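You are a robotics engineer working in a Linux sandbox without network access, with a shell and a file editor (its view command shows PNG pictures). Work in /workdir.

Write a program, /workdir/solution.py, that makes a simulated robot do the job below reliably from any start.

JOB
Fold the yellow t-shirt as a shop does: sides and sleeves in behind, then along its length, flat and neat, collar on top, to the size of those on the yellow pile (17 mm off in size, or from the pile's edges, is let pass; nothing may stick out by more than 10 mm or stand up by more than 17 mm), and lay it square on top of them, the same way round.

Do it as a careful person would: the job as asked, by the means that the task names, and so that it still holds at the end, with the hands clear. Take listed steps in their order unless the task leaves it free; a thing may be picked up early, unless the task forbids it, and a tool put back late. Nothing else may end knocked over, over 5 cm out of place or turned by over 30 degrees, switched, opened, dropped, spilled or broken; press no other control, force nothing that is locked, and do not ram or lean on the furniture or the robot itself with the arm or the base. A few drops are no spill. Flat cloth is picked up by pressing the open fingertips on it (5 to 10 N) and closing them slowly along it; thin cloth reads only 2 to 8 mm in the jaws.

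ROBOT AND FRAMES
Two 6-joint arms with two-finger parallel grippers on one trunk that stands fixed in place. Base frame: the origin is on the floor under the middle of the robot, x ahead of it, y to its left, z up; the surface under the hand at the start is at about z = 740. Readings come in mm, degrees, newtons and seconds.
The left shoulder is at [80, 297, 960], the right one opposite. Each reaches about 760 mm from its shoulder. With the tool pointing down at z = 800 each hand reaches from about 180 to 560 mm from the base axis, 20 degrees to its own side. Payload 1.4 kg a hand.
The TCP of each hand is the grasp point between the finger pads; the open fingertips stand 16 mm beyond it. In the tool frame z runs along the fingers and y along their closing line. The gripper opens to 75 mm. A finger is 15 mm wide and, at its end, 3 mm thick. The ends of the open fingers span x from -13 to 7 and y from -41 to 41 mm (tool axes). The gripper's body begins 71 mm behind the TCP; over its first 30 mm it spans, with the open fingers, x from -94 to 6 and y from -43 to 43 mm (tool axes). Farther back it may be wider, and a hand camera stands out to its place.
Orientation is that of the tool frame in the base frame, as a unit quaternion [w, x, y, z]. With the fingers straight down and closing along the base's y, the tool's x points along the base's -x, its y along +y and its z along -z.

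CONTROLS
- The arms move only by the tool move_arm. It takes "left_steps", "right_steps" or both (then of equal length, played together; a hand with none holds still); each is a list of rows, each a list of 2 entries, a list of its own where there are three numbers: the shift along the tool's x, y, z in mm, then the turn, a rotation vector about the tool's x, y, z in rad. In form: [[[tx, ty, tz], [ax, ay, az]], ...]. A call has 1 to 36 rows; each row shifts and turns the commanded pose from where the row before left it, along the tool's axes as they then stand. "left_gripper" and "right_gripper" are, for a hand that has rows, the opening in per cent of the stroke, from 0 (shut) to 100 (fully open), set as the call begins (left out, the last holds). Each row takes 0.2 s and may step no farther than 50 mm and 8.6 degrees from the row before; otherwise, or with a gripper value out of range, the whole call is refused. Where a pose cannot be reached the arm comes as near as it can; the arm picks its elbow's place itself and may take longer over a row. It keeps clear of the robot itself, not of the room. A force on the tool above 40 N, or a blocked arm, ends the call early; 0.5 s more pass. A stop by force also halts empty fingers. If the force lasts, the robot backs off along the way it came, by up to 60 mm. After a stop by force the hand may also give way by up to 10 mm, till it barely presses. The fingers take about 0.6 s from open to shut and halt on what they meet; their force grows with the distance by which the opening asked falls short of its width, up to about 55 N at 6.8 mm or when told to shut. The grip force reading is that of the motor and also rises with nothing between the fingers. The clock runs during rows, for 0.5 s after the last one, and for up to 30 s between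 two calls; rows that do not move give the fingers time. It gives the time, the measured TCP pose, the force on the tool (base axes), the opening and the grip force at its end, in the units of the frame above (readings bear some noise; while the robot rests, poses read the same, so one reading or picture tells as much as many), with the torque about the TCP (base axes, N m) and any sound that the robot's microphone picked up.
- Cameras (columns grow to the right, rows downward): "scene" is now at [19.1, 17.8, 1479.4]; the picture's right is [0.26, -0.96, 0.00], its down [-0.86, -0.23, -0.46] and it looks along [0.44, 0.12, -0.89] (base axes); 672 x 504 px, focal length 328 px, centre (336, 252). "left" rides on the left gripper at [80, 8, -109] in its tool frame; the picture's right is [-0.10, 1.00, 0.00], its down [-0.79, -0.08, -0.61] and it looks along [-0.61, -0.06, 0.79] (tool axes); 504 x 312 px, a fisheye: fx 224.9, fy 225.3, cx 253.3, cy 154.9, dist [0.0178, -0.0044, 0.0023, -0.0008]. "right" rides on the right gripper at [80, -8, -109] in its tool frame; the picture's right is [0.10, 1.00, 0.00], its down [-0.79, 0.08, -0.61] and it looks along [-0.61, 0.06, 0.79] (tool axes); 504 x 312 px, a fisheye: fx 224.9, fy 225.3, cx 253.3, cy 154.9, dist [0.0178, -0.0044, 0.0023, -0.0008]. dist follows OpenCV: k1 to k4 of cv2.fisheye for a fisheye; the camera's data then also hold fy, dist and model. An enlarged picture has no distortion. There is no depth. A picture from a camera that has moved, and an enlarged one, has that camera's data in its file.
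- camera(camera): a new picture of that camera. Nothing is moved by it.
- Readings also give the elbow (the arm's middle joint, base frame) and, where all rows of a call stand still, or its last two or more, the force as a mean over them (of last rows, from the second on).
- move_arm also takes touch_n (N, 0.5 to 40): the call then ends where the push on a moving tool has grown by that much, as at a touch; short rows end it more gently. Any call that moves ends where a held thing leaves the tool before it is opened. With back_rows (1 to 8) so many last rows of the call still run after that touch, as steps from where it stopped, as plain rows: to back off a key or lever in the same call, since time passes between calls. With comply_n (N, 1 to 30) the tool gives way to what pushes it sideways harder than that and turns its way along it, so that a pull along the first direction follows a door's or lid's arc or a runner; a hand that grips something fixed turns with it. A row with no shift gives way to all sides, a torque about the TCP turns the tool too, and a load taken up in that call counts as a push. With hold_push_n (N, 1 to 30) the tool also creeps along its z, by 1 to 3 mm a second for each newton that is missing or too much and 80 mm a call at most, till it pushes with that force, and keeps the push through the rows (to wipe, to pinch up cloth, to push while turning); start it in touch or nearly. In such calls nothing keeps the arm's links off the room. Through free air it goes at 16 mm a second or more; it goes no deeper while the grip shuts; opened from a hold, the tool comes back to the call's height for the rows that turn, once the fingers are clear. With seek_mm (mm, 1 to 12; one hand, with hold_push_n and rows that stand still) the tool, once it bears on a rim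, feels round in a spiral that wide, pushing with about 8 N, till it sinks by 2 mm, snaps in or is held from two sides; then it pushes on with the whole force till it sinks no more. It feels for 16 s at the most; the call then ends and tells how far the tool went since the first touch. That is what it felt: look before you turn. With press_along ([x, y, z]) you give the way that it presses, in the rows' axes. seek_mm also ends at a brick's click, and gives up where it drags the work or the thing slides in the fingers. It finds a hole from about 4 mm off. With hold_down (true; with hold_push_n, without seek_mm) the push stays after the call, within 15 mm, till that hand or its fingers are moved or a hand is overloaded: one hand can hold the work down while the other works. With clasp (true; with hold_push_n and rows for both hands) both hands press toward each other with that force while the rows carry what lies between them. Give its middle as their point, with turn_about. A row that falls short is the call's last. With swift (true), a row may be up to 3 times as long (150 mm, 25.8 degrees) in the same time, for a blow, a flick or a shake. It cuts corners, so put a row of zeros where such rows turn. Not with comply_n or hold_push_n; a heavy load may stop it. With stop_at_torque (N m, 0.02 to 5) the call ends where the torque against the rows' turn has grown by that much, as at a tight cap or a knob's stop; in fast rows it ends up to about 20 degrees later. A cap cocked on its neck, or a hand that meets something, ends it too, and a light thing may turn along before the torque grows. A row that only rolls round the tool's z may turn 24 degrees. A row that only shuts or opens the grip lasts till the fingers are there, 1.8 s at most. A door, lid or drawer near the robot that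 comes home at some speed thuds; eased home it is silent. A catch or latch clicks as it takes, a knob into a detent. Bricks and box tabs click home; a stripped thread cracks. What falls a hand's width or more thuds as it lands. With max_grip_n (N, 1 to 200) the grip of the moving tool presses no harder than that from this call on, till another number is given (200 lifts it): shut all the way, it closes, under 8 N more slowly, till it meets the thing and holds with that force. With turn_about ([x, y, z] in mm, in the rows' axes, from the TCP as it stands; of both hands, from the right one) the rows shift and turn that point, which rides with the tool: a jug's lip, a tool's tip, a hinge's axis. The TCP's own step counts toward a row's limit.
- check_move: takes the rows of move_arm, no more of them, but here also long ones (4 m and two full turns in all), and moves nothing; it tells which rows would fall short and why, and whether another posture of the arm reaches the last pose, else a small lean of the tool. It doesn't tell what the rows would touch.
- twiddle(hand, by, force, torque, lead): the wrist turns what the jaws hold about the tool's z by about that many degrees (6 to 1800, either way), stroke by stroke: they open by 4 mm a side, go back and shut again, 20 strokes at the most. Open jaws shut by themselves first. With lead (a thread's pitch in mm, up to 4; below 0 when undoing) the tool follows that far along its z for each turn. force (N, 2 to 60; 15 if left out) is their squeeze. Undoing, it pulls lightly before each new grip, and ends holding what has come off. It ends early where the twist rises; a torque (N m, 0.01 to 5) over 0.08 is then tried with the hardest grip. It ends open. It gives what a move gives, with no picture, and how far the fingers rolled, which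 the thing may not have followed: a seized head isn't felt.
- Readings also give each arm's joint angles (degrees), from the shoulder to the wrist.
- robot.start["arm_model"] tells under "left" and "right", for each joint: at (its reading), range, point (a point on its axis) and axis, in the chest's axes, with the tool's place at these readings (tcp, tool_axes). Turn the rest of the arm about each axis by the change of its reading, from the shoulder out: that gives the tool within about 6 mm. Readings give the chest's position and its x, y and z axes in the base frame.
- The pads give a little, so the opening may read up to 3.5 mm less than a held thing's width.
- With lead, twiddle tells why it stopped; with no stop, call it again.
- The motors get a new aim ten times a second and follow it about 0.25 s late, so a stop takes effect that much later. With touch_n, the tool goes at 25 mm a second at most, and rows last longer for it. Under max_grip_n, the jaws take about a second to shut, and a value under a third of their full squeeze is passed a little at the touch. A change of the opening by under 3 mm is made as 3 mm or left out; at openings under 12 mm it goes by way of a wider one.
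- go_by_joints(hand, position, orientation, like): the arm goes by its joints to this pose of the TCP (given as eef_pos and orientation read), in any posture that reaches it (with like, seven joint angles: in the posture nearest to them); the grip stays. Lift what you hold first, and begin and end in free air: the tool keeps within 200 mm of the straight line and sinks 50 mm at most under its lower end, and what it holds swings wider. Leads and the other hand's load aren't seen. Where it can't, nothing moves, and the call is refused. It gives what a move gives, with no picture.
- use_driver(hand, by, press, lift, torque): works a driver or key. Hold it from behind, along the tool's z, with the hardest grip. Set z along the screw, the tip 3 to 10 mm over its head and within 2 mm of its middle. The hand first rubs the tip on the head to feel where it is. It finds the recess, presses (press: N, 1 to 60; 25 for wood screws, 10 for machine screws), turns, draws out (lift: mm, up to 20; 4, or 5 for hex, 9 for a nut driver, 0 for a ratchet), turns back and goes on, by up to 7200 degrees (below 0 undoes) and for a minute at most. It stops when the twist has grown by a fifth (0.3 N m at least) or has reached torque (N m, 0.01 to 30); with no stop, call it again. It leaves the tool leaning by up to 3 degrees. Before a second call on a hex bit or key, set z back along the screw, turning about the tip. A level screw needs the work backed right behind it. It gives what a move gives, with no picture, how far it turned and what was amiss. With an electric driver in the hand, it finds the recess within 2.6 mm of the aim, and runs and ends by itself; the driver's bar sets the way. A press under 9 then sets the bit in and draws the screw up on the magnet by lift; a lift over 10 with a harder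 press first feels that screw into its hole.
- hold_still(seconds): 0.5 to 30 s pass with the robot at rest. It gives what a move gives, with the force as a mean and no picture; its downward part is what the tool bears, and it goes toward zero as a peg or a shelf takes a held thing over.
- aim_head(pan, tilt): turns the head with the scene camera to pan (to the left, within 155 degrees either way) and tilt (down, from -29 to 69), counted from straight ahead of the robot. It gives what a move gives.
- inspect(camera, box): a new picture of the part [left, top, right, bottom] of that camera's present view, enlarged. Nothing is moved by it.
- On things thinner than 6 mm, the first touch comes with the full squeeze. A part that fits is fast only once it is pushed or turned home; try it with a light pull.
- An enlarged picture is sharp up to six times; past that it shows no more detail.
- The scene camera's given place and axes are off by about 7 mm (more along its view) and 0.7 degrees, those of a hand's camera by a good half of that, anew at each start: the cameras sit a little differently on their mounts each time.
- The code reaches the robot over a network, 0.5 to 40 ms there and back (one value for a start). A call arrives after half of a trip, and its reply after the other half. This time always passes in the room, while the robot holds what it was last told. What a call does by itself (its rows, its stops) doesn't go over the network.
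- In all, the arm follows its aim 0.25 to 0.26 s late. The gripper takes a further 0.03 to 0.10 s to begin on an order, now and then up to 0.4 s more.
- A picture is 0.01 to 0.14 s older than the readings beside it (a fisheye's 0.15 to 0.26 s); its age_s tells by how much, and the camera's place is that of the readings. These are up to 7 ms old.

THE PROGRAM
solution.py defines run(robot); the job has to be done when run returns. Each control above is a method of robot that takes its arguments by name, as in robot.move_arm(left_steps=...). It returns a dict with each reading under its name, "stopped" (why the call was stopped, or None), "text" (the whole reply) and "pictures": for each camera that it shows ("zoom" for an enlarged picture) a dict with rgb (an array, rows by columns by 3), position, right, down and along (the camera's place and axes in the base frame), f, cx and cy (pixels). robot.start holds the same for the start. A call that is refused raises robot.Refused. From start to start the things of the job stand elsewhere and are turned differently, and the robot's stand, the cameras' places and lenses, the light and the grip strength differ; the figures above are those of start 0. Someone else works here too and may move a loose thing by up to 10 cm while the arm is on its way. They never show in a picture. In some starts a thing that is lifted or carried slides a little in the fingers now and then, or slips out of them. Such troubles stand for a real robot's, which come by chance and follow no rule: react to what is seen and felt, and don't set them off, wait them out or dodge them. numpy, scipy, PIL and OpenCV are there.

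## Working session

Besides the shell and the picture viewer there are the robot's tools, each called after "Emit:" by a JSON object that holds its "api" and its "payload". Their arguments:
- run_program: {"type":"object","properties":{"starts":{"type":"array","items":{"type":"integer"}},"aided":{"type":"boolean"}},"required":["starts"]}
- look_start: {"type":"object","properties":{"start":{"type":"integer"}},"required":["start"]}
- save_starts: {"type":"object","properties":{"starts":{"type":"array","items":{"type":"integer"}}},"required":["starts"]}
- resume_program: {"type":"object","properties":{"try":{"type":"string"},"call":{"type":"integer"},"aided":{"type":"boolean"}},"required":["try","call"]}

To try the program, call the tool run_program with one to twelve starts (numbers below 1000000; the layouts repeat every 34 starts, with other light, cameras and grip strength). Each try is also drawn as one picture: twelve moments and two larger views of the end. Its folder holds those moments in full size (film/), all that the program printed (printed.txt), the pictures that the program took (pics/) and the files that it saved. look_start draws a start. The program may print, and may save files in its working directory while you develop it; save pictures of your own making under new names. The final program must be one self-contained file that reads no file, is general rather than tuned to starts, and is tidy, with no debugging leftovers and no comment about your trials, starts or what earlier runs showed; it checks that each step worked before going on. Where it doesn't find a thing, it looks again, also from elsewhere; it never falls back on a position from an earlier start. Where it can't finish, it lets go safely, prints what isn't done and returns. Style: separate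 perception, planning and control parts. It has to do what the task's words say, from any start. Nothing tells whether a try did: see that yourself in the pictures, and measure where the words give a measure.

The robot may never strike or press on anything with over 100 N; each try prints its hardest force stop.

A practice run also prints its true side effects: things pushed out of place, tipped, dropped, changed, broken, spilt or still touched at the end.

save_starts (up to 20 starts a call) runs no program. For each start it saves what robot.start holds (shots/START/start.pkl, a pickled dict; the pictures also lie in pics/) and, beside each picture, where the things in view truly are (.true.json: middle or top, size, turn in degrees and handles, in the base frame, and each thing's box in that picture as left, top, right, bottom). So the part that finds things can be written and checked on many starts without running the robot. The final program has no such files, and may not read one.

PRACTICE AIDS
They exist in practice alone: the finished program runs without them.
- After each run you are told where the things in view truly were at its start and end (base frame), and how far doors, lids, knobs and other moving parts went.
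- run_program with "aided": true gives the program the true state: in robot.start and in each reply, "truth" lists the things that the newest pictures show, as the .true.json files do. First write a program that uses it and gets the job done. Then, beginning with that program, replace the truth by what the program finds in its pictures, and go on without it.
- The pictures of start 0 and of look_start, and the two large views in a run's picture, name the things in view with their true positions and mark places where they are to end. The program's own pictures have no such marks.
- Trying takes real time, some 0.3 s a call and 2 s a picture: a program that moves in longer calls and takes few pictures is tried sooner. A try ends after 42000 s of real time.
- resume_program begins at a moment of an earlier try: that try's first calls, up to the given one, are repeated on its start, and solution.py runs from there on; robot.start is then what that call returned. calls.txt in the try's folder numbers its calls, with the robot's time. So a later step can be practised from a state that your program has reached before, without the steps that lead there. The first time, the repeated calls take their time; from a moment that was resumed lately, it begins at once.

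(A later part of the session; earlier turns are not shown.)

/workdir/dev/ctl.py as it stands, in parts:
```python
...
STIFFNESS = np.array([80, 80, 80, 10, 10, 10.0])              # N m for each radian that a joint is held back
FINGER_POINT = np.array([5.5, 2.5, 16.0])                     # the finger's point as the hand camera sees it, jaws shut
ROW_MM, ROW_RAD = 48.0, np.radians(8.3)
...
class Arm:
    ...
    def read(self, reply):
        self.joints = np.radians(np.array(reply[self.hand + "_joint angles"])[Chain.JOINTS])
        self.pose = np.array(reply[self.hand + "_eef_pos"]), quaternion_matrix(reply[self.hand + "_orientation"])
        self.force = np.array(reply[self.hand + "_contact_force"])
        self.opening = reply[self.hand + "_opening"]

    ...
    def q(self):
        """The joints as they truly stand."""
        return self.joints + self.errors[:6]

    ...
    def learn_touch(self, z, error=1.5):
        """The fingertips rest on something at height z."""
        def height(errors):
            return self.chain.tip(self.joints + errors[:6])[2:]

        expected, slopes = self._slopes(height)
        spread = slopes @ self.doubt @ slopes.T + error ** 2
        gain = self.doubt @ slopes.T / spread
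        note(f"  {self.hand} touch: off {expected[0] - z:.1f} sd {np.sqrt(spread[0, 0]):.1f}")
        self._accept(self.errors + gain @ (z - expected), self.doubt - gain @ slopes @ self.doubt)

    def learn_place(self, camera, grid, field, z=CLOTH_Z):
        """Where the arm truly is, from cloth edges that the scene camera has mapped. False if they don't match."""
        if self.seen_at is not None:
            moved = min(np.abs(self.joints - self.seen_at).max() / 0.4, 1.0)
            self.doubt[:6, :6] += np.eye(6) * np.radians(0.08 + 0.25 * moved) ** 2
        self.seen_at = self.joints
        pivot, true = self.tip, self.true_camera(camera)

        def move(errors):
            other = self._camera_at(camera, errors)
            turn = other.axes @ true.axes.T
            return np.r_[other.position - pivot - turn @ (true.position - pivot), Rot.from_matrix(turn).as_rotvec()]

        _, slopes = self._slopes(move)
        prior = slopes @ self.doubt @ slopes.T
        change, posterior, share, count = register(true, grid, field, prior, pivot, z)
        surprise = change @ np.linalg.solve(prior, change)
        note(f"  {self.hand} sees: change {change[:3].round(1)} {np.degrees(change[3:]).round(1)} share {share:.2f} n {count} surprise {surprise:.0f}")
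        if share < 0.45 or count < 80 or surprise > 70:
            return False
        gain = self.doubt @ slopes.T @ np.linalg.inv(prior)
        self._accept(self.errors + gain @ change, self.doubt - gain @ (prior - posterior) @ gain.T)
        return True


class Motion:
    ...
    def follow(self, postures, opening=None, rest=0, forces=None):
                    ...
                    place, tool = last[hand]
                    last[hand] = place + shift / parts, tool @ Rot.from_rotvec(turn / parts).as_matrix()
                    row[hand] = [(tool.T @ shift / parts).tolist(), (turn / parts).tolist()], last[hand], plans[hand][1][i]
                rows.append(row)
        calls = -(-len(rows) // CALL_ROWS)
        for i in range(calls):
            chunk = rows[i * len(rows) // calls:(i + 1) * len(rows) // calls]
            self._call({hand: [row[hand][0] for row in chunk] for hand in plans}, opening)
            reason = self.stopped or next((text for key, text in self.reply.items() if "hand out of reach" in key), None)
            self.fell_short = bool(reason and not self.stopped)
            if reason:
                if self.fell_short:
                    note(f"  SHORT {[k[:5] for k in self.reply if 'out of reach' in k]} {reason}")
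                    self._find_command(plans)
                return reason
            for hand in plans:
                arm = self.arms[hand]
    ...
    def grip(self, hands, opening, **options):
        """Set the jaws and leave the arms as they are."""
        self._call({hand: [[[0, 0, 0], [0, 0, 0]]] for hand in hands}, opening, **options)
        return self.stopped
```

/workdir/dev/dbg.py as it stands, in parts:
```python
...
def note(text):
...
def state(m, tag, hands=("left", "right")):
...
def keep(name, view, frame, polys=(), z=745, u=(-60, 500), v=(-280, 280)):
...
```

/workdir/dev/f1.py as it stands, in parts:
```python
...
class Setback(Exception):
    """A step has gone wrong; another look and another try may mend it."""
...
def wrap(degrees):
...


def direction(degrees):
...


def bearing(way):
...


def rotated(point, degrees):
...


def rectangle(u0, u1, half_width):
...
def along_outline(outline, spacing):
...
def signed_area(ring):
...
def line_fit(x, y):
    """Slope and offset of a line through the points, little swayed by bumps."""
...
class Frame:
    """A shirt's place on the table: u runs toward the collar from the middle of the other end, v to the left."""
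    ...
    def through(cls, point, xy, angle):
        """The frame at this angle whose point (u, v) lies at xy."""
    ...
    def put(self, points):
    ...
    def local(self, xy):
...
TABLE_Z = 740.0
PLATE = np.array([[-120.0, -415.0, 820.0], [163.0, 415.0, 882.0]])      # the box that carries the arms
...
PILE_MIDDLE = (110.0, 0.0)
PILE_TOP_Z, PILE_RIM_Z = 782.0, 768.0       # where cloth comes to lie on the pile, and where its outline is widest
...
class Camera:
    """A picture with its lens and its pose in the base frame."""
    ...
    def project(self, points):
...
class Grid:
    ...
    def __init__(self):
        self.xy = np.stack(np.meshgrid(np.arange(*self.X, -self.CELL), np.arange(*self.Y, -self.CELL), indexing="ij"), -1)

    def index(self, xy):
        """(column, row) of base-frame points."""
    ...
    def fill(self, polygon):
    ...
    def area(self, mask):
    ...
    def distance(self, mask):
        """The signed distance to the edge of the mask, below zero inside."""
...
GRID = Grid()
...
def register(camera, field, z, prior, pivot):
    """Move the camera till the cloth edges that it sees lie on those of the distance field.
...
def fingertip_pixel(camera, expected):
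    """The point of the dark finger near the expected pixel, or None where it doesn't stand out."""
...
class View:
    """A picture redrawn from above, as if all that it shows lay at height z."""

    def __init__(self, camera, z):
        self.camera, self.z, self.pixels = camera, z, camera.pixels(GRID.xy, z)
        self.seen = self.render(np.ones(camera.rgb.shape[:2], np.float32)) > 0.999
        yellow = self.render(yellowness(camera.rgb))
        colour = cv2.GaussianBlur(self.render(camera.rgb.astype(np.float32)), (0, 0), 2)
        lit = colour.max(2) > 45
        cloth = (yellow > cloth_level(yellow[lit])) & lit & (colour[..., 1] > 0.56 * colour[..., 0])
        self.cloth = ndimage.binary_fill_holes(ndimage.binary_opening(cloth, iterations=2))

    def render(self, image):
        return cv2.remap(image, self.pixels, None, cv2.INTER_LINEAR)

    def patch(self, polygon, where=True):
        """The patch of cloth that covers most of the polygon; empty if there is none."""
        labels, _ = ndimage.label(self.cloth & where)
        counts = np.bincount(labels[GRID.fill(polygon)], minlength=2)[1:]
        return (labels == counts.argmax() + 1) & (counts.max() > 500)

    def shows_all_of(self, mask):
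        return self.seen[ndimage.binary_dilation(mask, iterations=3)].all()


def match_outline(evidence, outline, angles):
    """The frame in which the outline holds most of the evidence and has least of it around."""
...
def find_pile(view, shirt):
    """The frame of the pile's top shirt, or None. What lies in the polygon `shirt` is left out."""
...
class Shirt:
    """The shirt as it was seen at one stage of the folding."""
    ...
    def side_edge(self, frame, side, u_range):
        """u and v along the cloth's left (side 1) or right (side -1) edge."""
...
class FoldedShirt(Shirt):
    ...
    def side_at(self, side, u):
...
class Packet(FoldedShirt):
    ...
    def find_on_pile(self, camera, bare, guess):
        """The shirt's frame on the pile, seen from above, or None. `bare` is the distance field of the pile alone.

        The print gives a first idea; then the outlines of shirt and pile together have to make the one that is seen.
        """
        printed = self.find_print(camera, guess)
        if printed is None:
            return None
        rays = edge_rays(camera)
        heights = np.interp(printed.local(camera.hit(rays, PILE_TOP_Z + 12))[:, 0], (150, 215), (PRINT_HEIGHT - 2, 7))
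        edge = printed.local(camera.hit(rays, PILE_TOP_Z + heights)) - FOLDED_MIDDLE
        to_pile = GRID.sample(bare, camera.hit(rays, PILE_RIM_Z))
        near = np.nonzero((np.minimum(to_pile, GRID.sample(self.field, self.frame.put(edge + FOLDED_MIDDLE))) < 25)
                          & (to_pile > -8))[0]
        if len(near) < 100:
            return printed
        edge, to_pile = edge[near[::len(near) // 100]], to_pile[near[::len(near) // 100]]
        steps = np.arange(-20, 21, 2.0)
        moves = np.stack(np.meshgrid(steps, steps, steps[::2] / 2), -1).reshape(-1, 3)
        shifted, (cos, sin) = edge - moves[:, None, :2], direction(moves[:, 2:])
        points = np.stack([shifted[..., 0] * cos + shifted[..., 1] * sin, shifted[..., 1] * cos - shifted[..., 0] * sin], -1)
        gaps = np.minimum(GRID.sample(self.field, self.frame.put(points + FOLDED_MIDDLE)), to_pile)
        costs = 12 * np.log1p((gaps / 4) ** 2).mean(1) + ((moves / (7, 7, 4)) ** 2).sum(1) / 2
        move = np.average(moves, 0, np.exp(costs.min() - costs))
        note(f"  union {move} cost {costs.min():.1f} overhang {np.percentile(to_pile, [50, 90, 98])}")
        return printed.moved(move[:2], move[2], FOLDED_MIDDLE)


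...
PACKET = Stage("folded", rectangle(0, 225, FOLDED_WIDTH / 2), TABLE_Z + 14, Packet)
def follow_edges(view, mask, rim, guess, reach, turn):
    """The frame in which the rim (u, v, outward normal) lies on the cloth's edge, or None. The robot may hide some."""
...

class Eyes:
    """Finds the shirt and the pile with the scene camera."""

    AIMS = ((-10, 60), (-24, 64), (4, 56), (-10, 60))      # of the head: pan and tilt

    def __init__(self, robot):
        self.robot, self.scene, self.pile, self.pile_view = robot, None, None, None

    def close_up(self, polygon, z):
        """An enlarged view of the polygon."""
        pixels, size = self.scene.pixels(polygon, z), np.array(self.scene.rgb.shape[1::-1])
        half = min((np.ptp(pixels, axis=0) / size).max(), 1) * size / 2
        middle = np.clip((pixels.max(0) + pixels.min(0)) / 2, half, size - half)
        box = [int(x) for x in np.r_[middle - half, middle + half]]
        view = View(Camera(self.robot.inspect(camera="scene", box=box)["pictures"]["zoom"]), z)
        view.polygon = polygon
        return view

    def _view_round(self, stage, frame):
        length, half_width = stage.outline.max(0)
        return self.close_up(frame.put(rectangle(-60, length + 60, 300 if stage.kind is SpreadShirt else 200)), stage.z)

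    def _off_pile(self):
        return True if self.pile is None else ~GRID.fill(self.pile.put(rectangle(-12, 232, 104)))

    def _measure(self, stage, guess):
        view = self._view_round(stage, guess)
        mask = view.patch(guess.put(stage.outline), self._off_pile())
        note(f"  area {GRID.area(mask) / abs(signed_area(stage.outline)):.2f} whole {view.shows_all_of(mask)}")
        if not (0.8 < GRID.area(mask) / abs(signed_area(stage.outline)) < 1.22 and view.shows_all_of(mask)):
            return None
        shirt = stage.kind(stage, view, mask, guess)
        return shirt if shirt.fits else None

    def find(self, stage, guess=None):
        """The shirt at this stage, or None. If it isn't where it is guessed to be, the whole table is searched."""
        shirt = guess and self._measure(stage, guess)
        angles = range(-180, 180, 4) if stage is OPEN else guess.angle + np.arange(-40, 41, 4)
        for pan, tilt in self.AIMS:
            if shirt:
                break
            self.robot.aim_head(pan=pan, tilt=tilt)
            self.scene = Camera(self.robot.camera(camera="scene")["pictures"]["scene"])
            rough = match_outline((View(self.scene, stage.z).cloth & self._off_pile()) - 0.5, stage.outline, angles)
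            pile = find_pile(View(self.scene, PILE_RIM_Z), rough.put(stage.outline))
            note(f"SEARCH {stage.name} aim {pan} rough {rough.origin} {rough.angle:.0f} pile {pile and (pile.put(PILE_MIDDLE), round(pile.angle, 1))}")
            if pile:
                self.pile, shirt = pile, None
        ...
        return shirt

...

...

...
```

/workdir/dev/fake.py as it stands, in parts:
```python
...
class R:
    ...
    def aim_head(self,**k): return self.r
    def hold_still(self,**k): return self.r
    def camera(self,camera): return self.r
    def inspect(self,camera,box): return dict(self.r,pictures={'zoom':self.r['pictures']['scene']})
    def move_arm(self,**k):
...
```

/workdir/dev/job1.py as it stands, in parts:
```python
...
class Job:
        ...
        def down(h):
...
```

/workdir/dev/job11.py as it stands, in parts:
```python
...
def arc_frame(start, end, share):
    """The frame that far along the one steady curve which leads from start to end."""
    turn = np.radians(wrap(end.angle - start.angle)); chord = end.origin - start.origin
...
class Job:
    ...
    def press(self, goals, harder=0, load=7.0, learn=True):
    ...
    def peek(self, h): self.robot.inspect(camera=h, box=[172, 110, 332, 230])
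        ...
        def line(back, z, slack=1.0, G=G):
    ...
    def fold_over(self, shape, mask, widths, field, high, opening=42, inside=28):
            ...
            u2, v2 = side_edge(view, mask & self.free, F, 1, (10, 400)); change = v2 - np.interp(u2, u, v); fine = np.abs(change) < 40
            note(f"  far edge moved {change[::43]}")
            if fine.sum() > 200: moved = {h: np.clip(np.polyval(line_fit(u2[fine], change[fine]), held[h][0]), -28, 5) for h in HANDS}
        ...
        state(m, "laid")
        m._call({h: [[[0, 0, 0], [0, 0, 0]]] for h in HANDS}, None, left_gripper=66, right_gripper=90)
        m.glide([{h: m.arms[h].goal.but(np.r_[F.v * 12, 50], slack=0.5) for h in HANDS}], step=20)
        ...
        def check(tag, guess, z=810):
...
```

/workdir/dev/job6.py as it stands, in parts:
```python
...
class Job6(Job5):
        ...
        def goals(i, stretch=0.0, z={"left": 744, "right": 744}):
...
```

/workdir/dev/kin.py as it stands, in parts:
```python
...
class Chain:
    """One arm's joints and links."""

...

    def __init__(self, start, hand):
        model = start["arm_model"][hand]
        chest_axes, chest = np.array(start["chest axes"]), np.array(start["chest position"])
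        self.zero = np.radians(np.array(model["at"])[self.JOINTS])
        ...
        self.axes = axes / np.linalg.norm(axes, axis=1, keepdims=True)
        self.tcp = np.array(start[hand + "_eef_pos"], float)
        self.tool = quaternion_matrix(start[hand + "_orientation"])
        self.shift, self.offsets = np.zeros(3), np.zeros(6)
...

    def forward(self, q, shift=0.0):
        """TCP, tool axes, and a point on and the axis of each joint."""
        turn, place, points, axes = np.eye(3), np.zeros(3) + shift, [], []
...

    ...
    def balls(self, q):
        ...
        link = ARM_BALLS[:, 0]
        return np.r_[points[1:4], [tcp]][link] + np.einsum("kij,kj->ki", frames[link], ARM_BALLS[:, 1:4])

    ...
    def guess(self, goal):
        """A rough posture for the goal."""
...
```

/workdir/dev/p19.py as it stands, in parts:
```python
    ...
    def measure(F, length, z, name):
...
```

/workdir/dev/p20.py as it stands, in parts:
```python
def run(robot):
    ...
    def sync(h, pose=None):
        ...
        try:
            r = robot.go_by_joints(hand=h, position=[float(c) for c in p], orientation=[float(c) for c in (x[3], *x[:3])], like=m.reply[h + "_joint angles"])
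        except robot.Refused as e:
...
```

View /tmp/a.png

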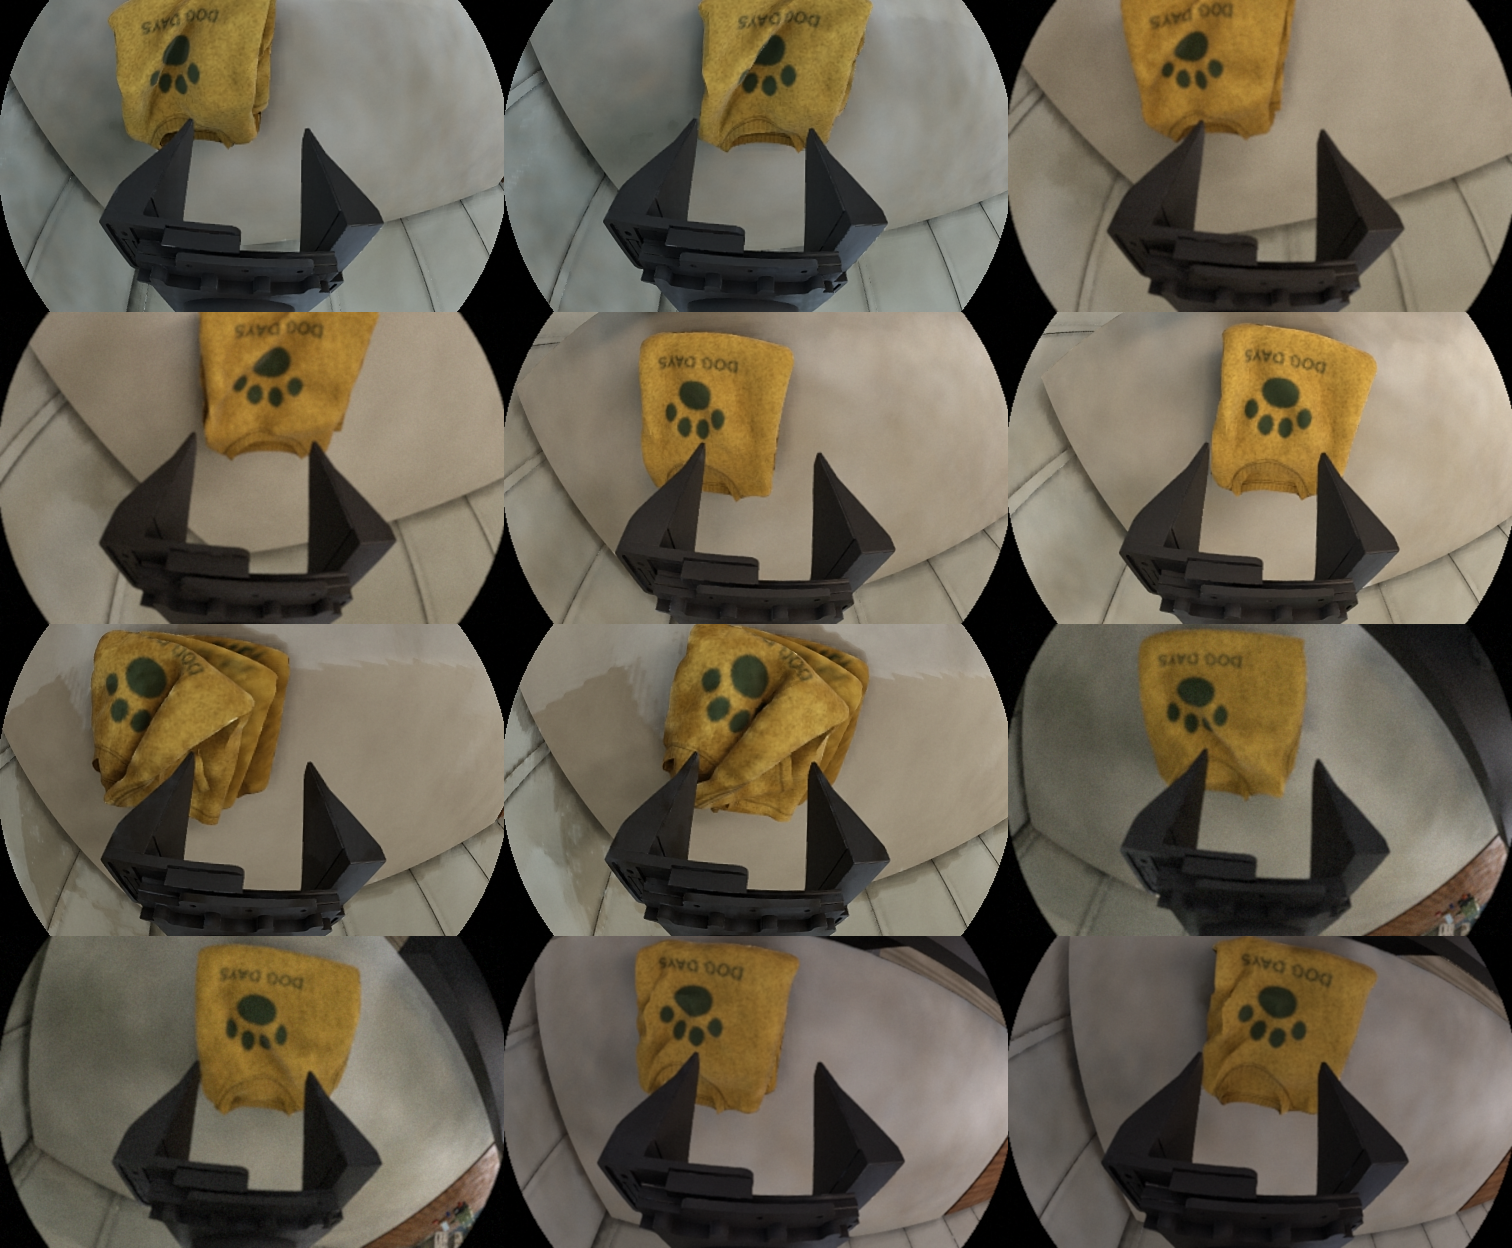

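```bash
cd /workdir/dev; python3 - <<'E'
s=open('f1.py').read()
a=s.index('class Eyes:')
s=s[:a]+'''class Eyes:
    """Finds the shirt and the pile with the scene camera."""

    AIMS = ((-10, 60), (-24, 64), (4, 56), (-10, 60))      # of the head: pan and tilt

    def __init__(self, robot):
        self.robot, self.scene, self.pile, self.pile_view = robot, None, None, None

    def close_up(self, polygon, z):
        """An enlarged picture of the polygon."""
        pixels, size = self.scene.pixels(polygon, z), np.array(self.scene.rgb.shape[1::-1])
        half = min((np.ptp(pixels, axis=0) / size).max(), 1) * size / 2
        middle = np.clip((pixels.max(0) + pixels.min(0)) / 2, half, size - half)
        box = [int(x) for x in np.r_[middle - half, middle + half]]
        return Camera(self.robot.inspect(camera="scene", box=box)["pictures"]["zoom"])

    def _view(self, polygon, z):
        return View(self.close_up(polygon, z), z, polygon)

    def _off_pile(self):
        return True if self.pile is None else ~GRID.fill(self.pile.put(rectangle(-14, 234, 106)))

    def glimpse(self, stage, guess):
        """The patch of cloth that lies where the shirt is guessed to be."""
        around = rectangle(-60, stage.outline[:, 0].max() + 60, 300 if stage.kind is SpreadShirt else 200)
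        view = self._view(guess.put(around), stage.z)
        return Shirt(stage, view, view.patch(guess.put(stage.outline), self._off_pile()))

    def _measure(self, stage, guess):
        """The shirt near the guess, if it lies there as it should at this stage; else None."""
        seen = self.glimpse(stage, guess)
        fullness = GRID.area(seen.mask) / abs(signed_area(stage.outline))
        note(f"  area {fullness:.2f} whole {seen.view.shows_all_of(seen.mask)}")
        if not (0.8 < fullness < 1.25 and seen.view.shows_all_of(seen.mask)):
            return None
        shirt = stage.kind(stage, seen.view, seen.mask, guess)
        return shirt if shirt.fits else None

    def search(self, stages):
        """Look all over the table for the pile, and for the shirt at one of the (stage, angles)."""
        for pan, tilt in self.AIMS:
            self.robot.aim_head(pan=pan, tilt=tilt)
            self.scene = Camera(self.robot.camera(camera="scene")["pictures"]["scene"])
            for stage, angles in stages:
                rough = match_outline((View(self.scene, stage.z).cloth & self._off_pile()) - 0.5, stage.outline, angles)
                pile = find_pile(View(self.scene, PILE_RIM_Z), rough.put(stage.outline))
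                note(f"SEARCH {stage.name} aim {pan} rough {rough.origin} {rough.angle:.0f} pile {pile and (pile.put(PILE_MIDDLE), round(pile.angle, 1))}")
                self.pile = pile or self.pile
                shirt = self.pile and self._measure(stage, rough)
                if shirt:
                    return shirt
        raise Setback("the shirt can't be found lying flat" if self.pile else "the pile can't be found")

    def find(self, places):
        """The shirt at one of the (stage, frame), or wherever else it has got to."""
        for stage, frame in places:
            shirt = self._measure(stage, frame)
            if shirt:
                return shirt
        return self.search([(stage, frame.angle + np.arange(-40, 41, 4)) for stage, frame in places])

    def measure_pile(self, packet):
        """Look closely at the pile. Gives False if it isn't where it was, after searching for it."""
        self.pile_view = self._view(self.pile.put(rectangle(-120, 350, 220)), PILE_RIM_Z)
        pile = find_pile(self.pile_view, packet.frame.put(rectangle(0, packet.length, packet.width / 2 + 5)))
        note(f"PILE {pile and (pile.put((108, 0)), round(pile.angle, 1))}")
        if pile is None:
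            self.search([(PACKET, [packet.frame.angle])])
        self.pile = pile or self.pile
        return pile is not None

    def check_unmoved(self, view):
        """Make sure that no cloth has come to lie where the view showed none."""
        now = self._view(view.polygon, view.z)
        new = ndimage.binary_opening(now.cloth & view.seen & (GRID.distance(view.cloth) > 8), iterations=2)
        note(f"  new cloth {GRID.area(new):.0f}")
        if GRID.area(new) > 1500:
            raise Setback("something on the table has been moved")

    def follow(self, shirt, part, guess, reach, turn):
        """The frame of a folded shirt that is being pulled, from a part of its rim that is on the table; or None."""
        rim = shirt.rim[part(*shirt.rim[:, :2].T)]
        view = self._view(guess.put(rim[:, :2].mean(0) + rectangle(-160, 160, 160)), shirt.stage.z)
        mask = view.patch(guess.put(rim[:, :2].mean(0) + rectangle(-50, 50, 50)))
        found = follow_edges(view, mask, rim, guess, reach, turn) if mask.any() else None
        keep("follow", view, guess, [(found or guess).put(rim[i:i + 1, :2]) for i in range(0, len(rim), 2)], z=view.z, u=(-90, 330), v=(-190, 190))
        return found
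'''
s=s.replace('''    def __init__(self, camera, z):
        self.camera, self.z, self.pixels = camera, z, camera.pixels(GRID.xy, z)
''','''    def __init__(self, camera, z, polygon=None):
        self.camera, self.z, self.polygon, self.pixels = camera, z, polygon, camera.pixels(GRID.xy, z)
''')
s=s.replace('"""A picture redrawn from above, as if all that it shows lay at height z."""','"""A picture (of the polygon) redrawn from above, as if all that it shows lay at height z."""')
s=s.replace('''        self.xy = np.stack(np.meshgrid(np.arange(*self.X, -self.CELL), np.arange(*self.Y, -self.CELL), indexing="ij"), -1)
''','''        x, y = np.arange(*self.X, -self.CELL), np.arange(*self.Y, -self.CELL)
        self.xy = np.stack(np.meshgrid(x, y, indexing="ij"), -1)
''')
s=s.replace('''        shifted, (cos, sin) = edge - moves[:, None, :2], direction(moves[:, 2:])
        points = np.stack([shifted[..., 0] * cos + shifted[..., 1] * sin, shifted[..., 1] * cos - shifted[..., 0] * sin], -1)
''','''        (u, v), (cos, sin) = np.moveaxis(edge - moves[:, None, :2], -1, 0), direction(moves[:, 2:])
        points = np.stack([u * cos + v * sin, v * cos - u * sin], -1)
''')
open('f1.py','w').write(s)
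E
cat > f2.py <<'E'


# ---------------------------------------------------------------- planning: the arms

HANDS = ("left", "right")
OTHER = {"left": "right", "right": "left"}
SIDE = {"left": 1, "right": -1}
UP = np.array([0.0, 0.0, 1.0])
TIP, TIP_HALF_WIDTH = np.array([-2.0, 0.0, 16.0]), 8.0      # the middle of the fingers' ends, in tool axes
JOINT_LIMITS = np.radians([[-130, 130], [-60, 105], [34, 152], [-81, 81], [12, 168], [-112, 112]])
JOINT_STEP = 0.25                                           # the most that a joint turns in one row
# Balls (link, x, y, z, radius) that hold an arm: upper arm, forearm, wrist and hand, each in its own axes.
ARM_BALLS = np.array([[0, 0, 0, 0, 50], [0, 65, 0, 2, 44], [0, 132, 0, 0, 50], [0, 201, 0, 0, 48], [0, 280, 0, 2, 60],
                      [1, 61, 0, 26, 46], [1, 31, 0, 58, 85], [1, 115, 0, 10, 40], [1, 162, 0, 0, 30],
                      [1, 211, 0, 18, 42], [1, 250, 0, -22, 39], [2, 14, 0, -2, 49], [2, 96, 0, 24, 35],
                      [3, 85, 0, -118, 18], [3, 40, 0, -115, 10], [3, -85, 53, -64, 15], [3, -85, -53, -64, 15],
                      [3, -46, 0, -159, 32], [3, -44, 0, -100, 35], [3, -15, 45, -48, 15], [3, -15, -45, -48, 15],
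                      [3, -3, 30, 0, 10], [3, -3, -30, 0, 10]])
# Balls (x, y, z, radius; tool axes) that must stay off the table: the camera, the gripper's body and the wrist.
HAND_BALLS = np.array([[80, 0, -109, 27], [40, 0, -115, 12], [-88, 37, -80, 10], [-88, -37, -80, 10],
                       [0, 37, -80, 10], [0, -37, -80, 10], [-44, 0, -140, 45], [-44, 0, -205, 52]], float)
ARM_GAP, PLATE_GAP = 38.0, 18.0


def quaternion_matrix(q):
    return Rot.from_quat([q[1], q[2], q[3], q[0]]).as_matrix()


def cross(a, b):
    return a[..., [1, 2, 0]] * b[..., [2, 0, 1]] - a[..., [2, 0, 1]] * b[..., [1, 2, 0]]


def ball_gaps(a, b):
    return np.linalg.norm(a[:, None] - b[None], axis=2) - ARM_BALLS[:, 4, None] - ARM_BALLS[:, 4]


@dataclass
class Goal:
    """Where the fingertips are to be, and how the hand should stand.

    The jaws close across the heading. Lean points the fingers along the heading; tilt raises the left finger.
    Slack 0 holds tilt and heading fast, slack 1 lets them yield to the reach; the lean always yields.
    A firm goal (1) keeps an edge that was pinched at this lean pointing along the heading, whatever else yields.
    All of the hand but the fingers stays over the floor.
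    """
    tip: np.ndarray
    heading: float
    lean: float = 0.0
    tilt: float = 0.0
    slack: float = 0.0
    floor: float = TABLE_Z
    firm: float = 0.0

    def toward(self, other, share):
        return Goal(*(a + (b - a) * share for a, b in zip(astuple(self), astuple(other))))

    def but(self, shift=(0, 0, 0), **changes):
        return replace(self, tip=self.tip + np.asarray(shift, float), **changes)

    def rows_to(self, other, step):
        """How many rows the way to the other goal takes, at this many mm a row."""
        turn = np.abs(np.subtract(astuple(other)[1:4], astuple(self)[1:4])).max()
        return max(1, int(np.ceil(max(np.linalg.norm(other.tip - self.tip) / step, turn / 6) - 0.05)))


class Chain:
    """One arm's joints and links."""

    JOINTS = [0, 1, 3, 4, 5, 6]

    def __init__(self, start, hand):
        model = start["arm_model"][hand]
        chest_axes, chest = np.array(start["chest axes"]), np.array(start["chest position"])
        self.zero = np.radians(np.array(model["at"])[self.JOINTS])
        self.points = np.array(model["point"])[self.JOINTS] @ chest_axes + chest
        axes = np.array(model["axis"])[self.JOINTS] @ chest_axes
        self.axes = axes / np.linalg.norm(axes, axis=1, keepdims=True)
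        self.tcp = np.array(start[hand + "_eef_pos"], float)
        self.tool = quaternion_matrix(start[hand + "_orientation"])
        self.side, self.base = SIDE[hand], self.points[0, :2]
        self.shift, self.offsets = np.zeros(3), np.zeros(6)      # of the true arm from the one that is read

    def forward(self, q, shift=0.0):
        """TCP, tool axes, and a point on and the axis of each joint."""
        turn, place, points, axes = np.eye(3), np.zeros(3) + shift, [], []
        for axis, point, angle in zip(self.axes, self.points, q - self.zero):
            points.append(turn @ point + place)
            axes.append(turn @ axis)
            turn = turn @ cv2.Rodrigues(axis * angle)[0]
            place = points[-1] - turn @ point
        return turn @ self.tcp + place, turn @ self.tool, np.array(points), np.array(axes)

    def tip(self, q):
        tcp, tool, _, _ = self.forward(q, self.shift)
        return tcp + tool @ TIP - UP * TIP_HALF_WIDTH * abs(tool[2, 0])

    def goal(self, q, like):
        """The goal that this posture fulfils, otherwise like the given one."""
        tool = self.forward(q)[1]
        heading = like.heading + wrap(np.degrees(np.arctan2(-tool[0, 1], tool[1, 1])) - like.heading)
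        return replace(like, tip=self.tip(q), heading=heading, lean=np.degrees(np.arctan2(-tool[2, 0], -tool[2, 2])),
                       tilt=np.degrees(np.arcsin(tool[2, 1])))

    def balls(self, q):
        """The centres of the ARM_BALLS, as the robot itself reckons them."""
        tcp, tool, points, axes = self.forward(q - self.offsets)
        along = np.diff(points[1:5], axis=0)
        along /= np.linalg.norm(along, axis=1, keepdims=True)
        frames = np.r_[np.stack([along, np.tile(axes[1], (3, 1)), cross(along, axes[1])], -1), [tool]]
        link = ARM_BALLS[:, 0]
        return np.r_[points[1:4], [tcp]][link] + np.einsum("kij,kj->ki", frames[link], ARM_BALLS[:, 1:4])

    def _goal_misses(self, q, goal):
        """Pairs of a weighted miss and its slope: of the fingertips' place, the hand's stance, and the floor."""
        tcp, tool, points, axes = self.forward(q, self.shift)
        end = tcp + tool @ TIP
        yield from zip((end - UP * TIP_HALF_WIDTH * abs(tool[2, 0]) - goal.tip) / 0.3, cross(axes, end - points).T / 0.3)
        ahead, left = np.r_[direction(goal.heading), 0], np.r_[direction(goal.heading + 90), 0]
        tilt, lean = np.radians(goal.tilt), np.radians(goal.lean)
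        upright = UP * np.cos(tilt) - left * np.sin(tilt)
        if goal.firm > 0.5:
            edge = tool[:, 2] * np.sin(lean) - tool[:, 0] * np.cos(lean)
            right_angles = (tool[:, 1], upright, 6), (edge, left, 1), (edge, UP, 5)
        else:
            right_angles = ((tool[:, 1], upright, 0.7 + 14 * goal.slack), (tool[:, 1], ahead, 3 + 12 * goal.slack),
                            (tool[:, 2], ahead * np.cos(lean) + upright * np.sin(lean), 15))
        for axis, normal, give in right_angles:
            yield axis @ normal / np.radians(give), cross(axes, axis) @ normal / np.radians(give)
        centres = tcp + HAND_BALLS[:, :3] @ tool.T
        for centre, room in zip(centres, centres[:, 2] - goal.floor - HAND_BALLS[:, 3] - 10):
            if room < 0:
                yield room, cross(axes, centre - points) @ UP

    def _robot_misses(self, q, other, before, caution):
        """Pairs of a weighted miss and its slope: of the joints' limits, and the gaps to the plate and the other arm."""
        beyond = q - self.offsets - np.clip(q - self.offsets, *(JOINT_LIMITS + caution * np.radians([3, -3])).T)
        if before is not None:
            beyond += q - np.clip(q, before - JOINT_STEP, before + JOINT_STEP)
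        yield from zip(beyond / 0.005, np.diag(beyond != 0) / 0.005)
        tcp, _, points, axes = self.forward(q, self.shift)
        if other is None and tcp[0] > 360:
            return
        own = self.balls(q)
        off_plate = own - np.clip(own, *PLATE)
        off_plate[~off_plate.any(1)] = (1e-3, 0, 0)
        rooms = np.linalg.norm(off_plate, axis=1) - ARM_BALLS[:, 4] - PLATE_GAP - 8 * caution
        for i in np.nonzero((rooms < 0) & (ARM_BALLS[:, 0] == 3))[0]:
            yield rooms[i], cross(axes, own[i] - points) @ off_plate[i] / np.linalg.norm(off_plate[i])
        if other is not None:
            rooms = ball_gaps(own, other) - ARM_GAP - 12 * caution
            for i in np.nonzero(rooms.min(1) < 0)[0]:
                way, moving = own[i] - other[rooms[i].argmin()], np.arange(6) < (2, 3, 4, 6)[ARM_BALLS[i, 0]]
                yield rooms[i].min() / 2, cross(axes, own[i] - points) @ way / np.linalg.norm(way) * moving / 2

    def _rough_posture(self, goal):
        toward = bearing(goal.tip[:2] - self.base)
        roll = np.clip(wrap(goal.heading - toward), -105, 105)
        return np.radians([toward * np.sign(self.axes[0, 2]), 35, 95, 40, 90, roll * self.side])

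    def solve(self, goal, q=None, other=None, before=None, caution=0):
        """The posture that best meets the goal, and its cost (under 10 is good).

        It keeps clear of the other arm's balls, the more so with caution, and within a row of the posture before.
        """
        q, damping, step = self._rough_posture(goal) if q is None else q, 2.0, np.ones(6)
        for _ in range(60):
            pairs = [*self._goal_misses(q, goal), *self._robot_misses(q, other, before, caution)]
            misses, slopes = map(np.array, zip(*pairs))
            if np.abs(step).max() < 3e-4:
                break
            step = -np.linalg.solve(slopes.T @ slopes + damping * np.eye(6), slopes.T @ misses)
            step *= min(1.0, 0.15 / (np.abs(step).max() + 1e-12))
            q, damping = q + step, damping * 1.18
        return q, float(misses @ misses)

    def cost(self, goals):
        """How hard it is to meet these goals one after the other."""
        q, total = None, 0.0
        for goal in goals:
            q, cost = self.solve(goal, q)
            total += cost
        return total


def solve_both(chains, goals, postures, steady=False, caution=0):
    """The postures with those of the hands that have goals renewed, clear of each other. Steady: within one row."""
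    before, postures = postures if steady else {}, dict(postures)
    for hand, goal in goals.items():
        postures[hand], cost = chains[hand].solve(goal, postures.get(hand), None, before.get(hand), caution)
        hard(cost, hand, goal, postures[hand])
    for turn in range(4):
        balls = {hand: chains[hand].balls(postures[hand]) for hand in HANDS}
        if ball_gaps(*balls.values()).min() > ARM_GAP - 4 + 12 * caution:
            break
        for i, (hand, goal) in enumerate(goals.items()):
            clear, _ = chains[hand].solve(goal, postures[hand], balls[OTHER[hand]], before.get(hand), caution)
            halfway = len(goals) > 1 and turn == i == 0
            postures[hand] = (clear + postures[hand]) / 2 if halfway else clear
            balls[hand] = chains[hand].balls(postures[hand])
    return postures
E
```

```text
(no output)
```

```bash
cd /workdir/dev; cp f3.py f3_old.py; cat > f3.py <<'E'


# ---------------------------------------------------------------- planning: the cloth

PARK = {"left": Goal(np.array([150.0, 540, 1000]), 70, 10, slack=1),
        "right": Goal(np.array([90.0, -540, 1000]), -82, 10, slack=1)}
THINNEST, THICKEST = 0.8, 13.0      # what the jaws read with cloth between them
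GYRATION = 80.0                     # the folded shirt's radius of gyration


def above(xy, height):
    return np.r_[xy, TABLE_Z + height]


@dataclass
class Pinch:
    """How cloth is taken up: the open fingertips press on it at the goal, and close."""
    goal: Goal
    opening: float = 40.0
    scoop: np.ndarray = None        # how the hand shifts while they close, if it is steered then
    least: float = THINNEST         # a thinner hold lacks a layer
    deeper: tuple = (0, 0, 0)       # how the goal shifts after a miss,
    steeper: float = 0.0            # and how its tilt changes
    thick: bool = False             # the fingers come down on many layers

    def again(self):
        return replace(self, goal=self.goal.but(self.deeper, tilt=self.goal.tilt + self.steeper),
                       opening=self.opening + 8, least=max(0.85 * self.least, THINNEST))


@dataclass
class Hold:
    """A pinch that has taken, and how the hand then stood."""
    pinch: Pinch
    stance: Goal

    @property
    def xy(self):
        return self.stance.tip[:2]

    def finger(self, side):
        """Where the left (side 1) or right (side -1) finger came down."""
        goal = self.pinch.goal
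        return goal.tip[:2] + side * self.pinch.opening / 2 * direction(goal.heading + 90)


class Turn:
    """Turns the open shirt on the table, held at the ends of a diagonal, till its collar points to the right."""

    stage = OPEN
    ANGLE, HEIGHT, DIAGONAL, STEPS = -84.0, 6.0, -42.0, 6
    SPOTS = {"left": [(30, 135)], "right": [(362, -165), (325, -205), (280, -185), (230, -135)]}
    LEANS = {"left": 5, "right": 20}

    def __init__(self, shirt, pile, chains):
        self.start, self.end = shirt.frame, self._place(shirt)
        self.frames = self._frames(pile)
        self.pinches = {hand: Pinch(self._easiest_goal(shirt, hand, chains[hand])) for hand in HANDS}
        self.away = [{hand: UP * 55 for hand in HANDS}]

    @classmethod
    def _place(cls, shirt):
        return Frame.through(OPEN_MIDDLE, (np.clip(shirt.frame.put(OPEN_MIDDLE)[0], 470, 490), 165), cls.ANGLE)

    @classmethod
    def is_needed(cls, shirt):
        off = np.linalg.norm(cls._place(shirt).put(OPEN_MIDDLE) - shirt.frame.put(OPEN_MIDDLE))
        return off > 70 or abs(shirt.frame.angle - cls.ANGLE) > 14

    def _frames(self, pile):
        """The shirt's places on its way: it is shifted mostly along the held diagonal, and keeps off the pile."""
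        angles = np.linspace(self.start.angle, self.end.angle, self.STEPS + 1)
        ways = direction((angles[1:] + angles[:-1]) / 2 + self.DIAGONAL).T
        ease = [np.outer(way, way) + 0.12 * np.eye(2) for way in ways]
        rim, edge = cKDTree(along_outline(pile.put(rectangle(-6, 223, 95)), 10)), along_outline(OPEN_OUTLINE, 10)
        frames, middle = [self.start], self.start.put(OPEN_MIDDLE)
        for i, angle in enumerate(angles[1:-1]):
            middle = middle + ease[i] @ np.linalg.solve(sum(ease[i:]), self.end.put(OPEN_MIDDLE) - middle)
            for _ in range(20):
                if rim.query(Frame.through(OPEN_MIDDLE, middle, angle).put(edge))[0].min() < 30:
                    middle = middle + (0, 6)
            frames.append(Frame.through(OPEN_MIDDLE, middle, angle))
        return frames + [self.end]

    def _way(self, goal):
        """The goals of a hand that starts at this one."""
        spot = self.start.local(goal.tip[:2])
        return [Goal(above(frame.put(spot), self.HEIGHT), goal.heading + frame.angle - self.start.angle, goal.lean,
                     slack=0.6 * (frame is not self.start)) for frame in self.frames]

    def _easiest_goal(self, shirt, hand, chain):
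        options = []
        for spot in self.SPOTS[hand]:
            goals = [Goal(above(shirt.at(spot), 2), heading, self.LEANS[hand]) for heading in range(-100, 141, 20)]
            options.append(min(((chain.cost(self._way(goal)[::3]), goal) for goal in goals), key=lambda x: x[0]))
            note(f"  hold {hand} {spot} cost {options[-1][0]:.0f} heading {options[-1][1].heading}")
            if options[-1][0] < 25:
                break
        return min(options, key=lambda option: option[0])[1]

    def route(self, holds):
        ways = [self._way(replace(holds[hand].pinch.goal, tip=holds[hand].stance.tip)) for hand in HANDS]
        return [dict(zip(HANDS, goals)) for goals in zip(*ways)]


class Flip:
    """Lifts the shirt by the line of its first fold and lays it on its face, so that this side falls on its back."""

    stage, end = FLAPPED, Frame.through(OPEN_MIDDLE, (530, 70), -135)
    SPOTS = {"left": (26, -96), "right": (394, -99)}
    STRETCH, LEAN = 16.0, 12.0
    LAYING = ((362, 380), (362, 352), (300, 320), (215, 240), (45, 42))      # how far short of the end, and how high

    def __init__(self, shirt):
        self.start, self.aim = shirt.frame, self.end.moved((0, -27))      # the hanging cloth lands beyond the aim
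        self.pinches = {hand: Pinch(Goal(above(shirt.at(spot), 2), self.start.angle + 180, self.LEAN))
                        for hand, spot in self.SPOTS.items()}
        self.away = [{hand: np.r_[12 * self.end.v, 55] for hand in HANDS}]

    def _line(self, holds, frame, height, slack=1.0):
        """Both hands on the fold's line of a shirt in this frame, holding it taut."""
        span = np.linalg.norm(holds["left"].xy - holds["right"].xy) + self.STRETCH
        spots = {"left": (26, 92), "right": (26 + span, 96)}
        return {hand: Goal(above(frame.put(spot), height), frame.angle + 180, self.LEAN, slack=slack)
                for hand, spot in spots.items()}

    def rise(self, holds):
        low, top = self.start.moved((0, -152)), self.aim.moved((0, -self.LAYING[0][0]))
        route = [{hand: hold.pinch.goal.but(np.r_[20 * self.start.v, 60], slack=0.5) for hand, hold in holds.items()}]
        for shift, turn, height in (0.15, 0.1, 190), (0.5, 0.5, 310), (1, 1, self.LAYING[0][1]):
            middle = (1 - shift) * low.put(OPEN_MIDDLE) + shift * top.put(OPEN_MIDDLE)
            frame = Frame.through(OPEN_MIDDLE, middle, (1 - turn) * low.angle + turn * top.angle)
            route.append(self._line(holds, frame, height))
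        return route

    def descent(self, holds):
        route = [self._line(holds, self.aim.moved((0, -short)), height) for short, height in self.LAYING[1:]]
        return route + [self._line(holds, self.aim, 14, 0.5)]


class SideFold:
    """Folds the second side and its sleeve over the shirt's back, to the width of the pile."""

    stage = STRIP
    WIDTHS, LENGTH = (184, 188), 400      # at the hem, and this far from it
    RIM = {"left": (16, -164.5), "right": (322, -251)}      # the hem's corner and the sleeve's end
    INSIDE, OPENING = 28.0, 42.0
    DROPS = {"left": 24.0, "right": 50.0}      # the heights at which they are let go
    RELEASE = {"left": 50.0, "right": 68.0}

    def __init__(self, shirt):
        self.start = start = shirt.frame
        self.far_edge = shirt.side_edge(start, 1, (10, self.LENGTH))
        u = np.array([0, self.LENGTH])
        hem, chest = start.at(u, np.polyval(line_fit(*self.far_edge), u) - self.WIDTHS)
        self.line = Frame(hem, start.angle + wrap(bearing(chest - hem) - start.angle))
        self.end = self.line.moved((0, FOLDED_WIDTH / 2))
        tips = {hand: above(shirt.at(spot) + (self.INSIDE - self.OPENING / 2) * start.v, 2)
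                for hand, spot in self.RIM.items()}
        self.pinches = {
            "left": Pinch(Goal(tips["left"], start.angle + 180, 8), self.OPENING, deeper=np.r_[4 * start.v, 0]),
            "right": Pinch(Goal(tips["right"], start.angle + 180, 8, -2.5), self.OPENING, least=1.85,
                           deeper=np.r_[10 * start.v, 0])}
        self.away = [{hand: np.r_[12 * start.v, 50] for hand in HANDS}]

    def _drawn_by(self, now, u):
        """How far closing the fingers has drawn the shirt toward them."""
        along, edge = now.side_edge(self.start, 1, (10, self.LENGTH))
        change = edge - np.interp(along, *self.far_edge)
        sound = np.abs(change) < 40
        note(f"  far edge moved {change[::43]}")
        return np.clip(np.polyval(line_fit(along[sound], change[sound]), u), -28, 5) if sound.sum() > 200 else 0.0

    def _arc(self, hold, drop, now):
        u, v = self.line.local(hold.finger(-1))
        radius, drawn = max(-v, 35), self._drawn_by(now, u)
        for share in 0.14, 0.32, 0.52, 0.72, 0.88, 1:
            angle = share * (np.pi - np.arcsin((drop - 18) / radius))
            height = 8 + 10 * share + (0.8 + 0.2 * share ** 3) * radius * np.sin(angle)
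            height = max(height, drop + 5) if 0.5 < share < 1 else height
            across = drawn - radius * np.cos(angle) - 3 * share - (self.OPENING / 2 + drawn) * (1 - share) ** 3
            yield replace(hold.pinch.goal, tip=above(self.line.at(u, across), height), tilt=0, slack=0.4)

    def route(self, holds, now):
        arcs = [self._arc(holds[hand], self.DROPS[hand], now) for hand in HANDS]
        return [dict(zip(HANDS, goals)) for goals in zip(*arcs)]


class LengthFold:
    """Lifts the collar end by the shoulders, draws the shirt to where there is room, and lays it over on the hem."""

    stage = PACKET
    LENGTH, DROP, RELEASE = 238.0, 55.0, 68.0      # the length along the cloth, which the bend shortens
    INSIDE, OPENING = 42.0, 54.0
    DRAWN_TO, TRAIL = np.array([220.0, -50.0]), 240.0

    def __init__(self, strip):
        self.start, self.fold = strip.frame, strip.length - self.LENGTH
        self.end = self._folded(self.start)
        self.across, self.pinches, self.held = {}, {}, {}
        stances = {"left": (4, 33, 6, TABLE_Z), "right": (3, 25, -3, TABLE_Z + 36)}
        for hand, (height, lean, tilt, floor) in stances.items():
            side = -SIDE[hand]
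            self.across[hand] = v = np.median(strip.sides[side][1][-35:-5]) - 17.5 * side
            tip = above(self.start.at(np.interp(v, *strip.collar_end) - self.INSIDE + self.OPENING / 2, v), height)
            self.pinches[hand] = Pinch(Goal(tip, wrap(self.start.angle - 90 * side), lean, tilt, 0.02, floor), self.OPENING,
                                       scoop=np.r_[-14 * self.start.u, -2] * (hand == "left"),
                                       deeper=np.r_[-5 * self.start.u - 4 * side * self.start.v, 0])

    def _folded(self, hem):
        return Frame(hem.at(self.fold, 0), wrap(hem.angle + 180))

    @property
    def away(self):
        return [{hand: np.r_[10 * self.end.u + 12 * SIDE[hand] * self.end.v, 45] for hand in HANDS}]

    def _pair(self, frame, u, height, rise, spread=4.0, tilt=0.0):
        """Both hands on the collar end, which is at u in the frame and points up at the angle `rise`."""
        goals, middle = {}, np.mean(list(self.held.values()))
        for hand, pinch in self.pinches.items():
            ahead, up = (self.held[hand] - middle) * direction(rise)
            tip = above(frame.at(u + ahead, self.across[hand] - SIDE[hand] * spread), height + up)
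            goals[hand] = replace(pinch.goal, tip=tip, heading=pinch.goal.heading + wrap(frame.angle - self.start.angle),
                                  tilt=tilt * SIDE[hand], slack=0.3)
        return goals

    def draw(self, holds):
        """The route to where there is room, and the frame in which the hem's half is then expected."""
        self.held = {hand: self.start.local(hold.finger(SIDE[hand] * -1))[0] + 15 * (hand == "left")
                     for hand, hold in holds.items()}
        held = np.mean(list(self.held.values()))
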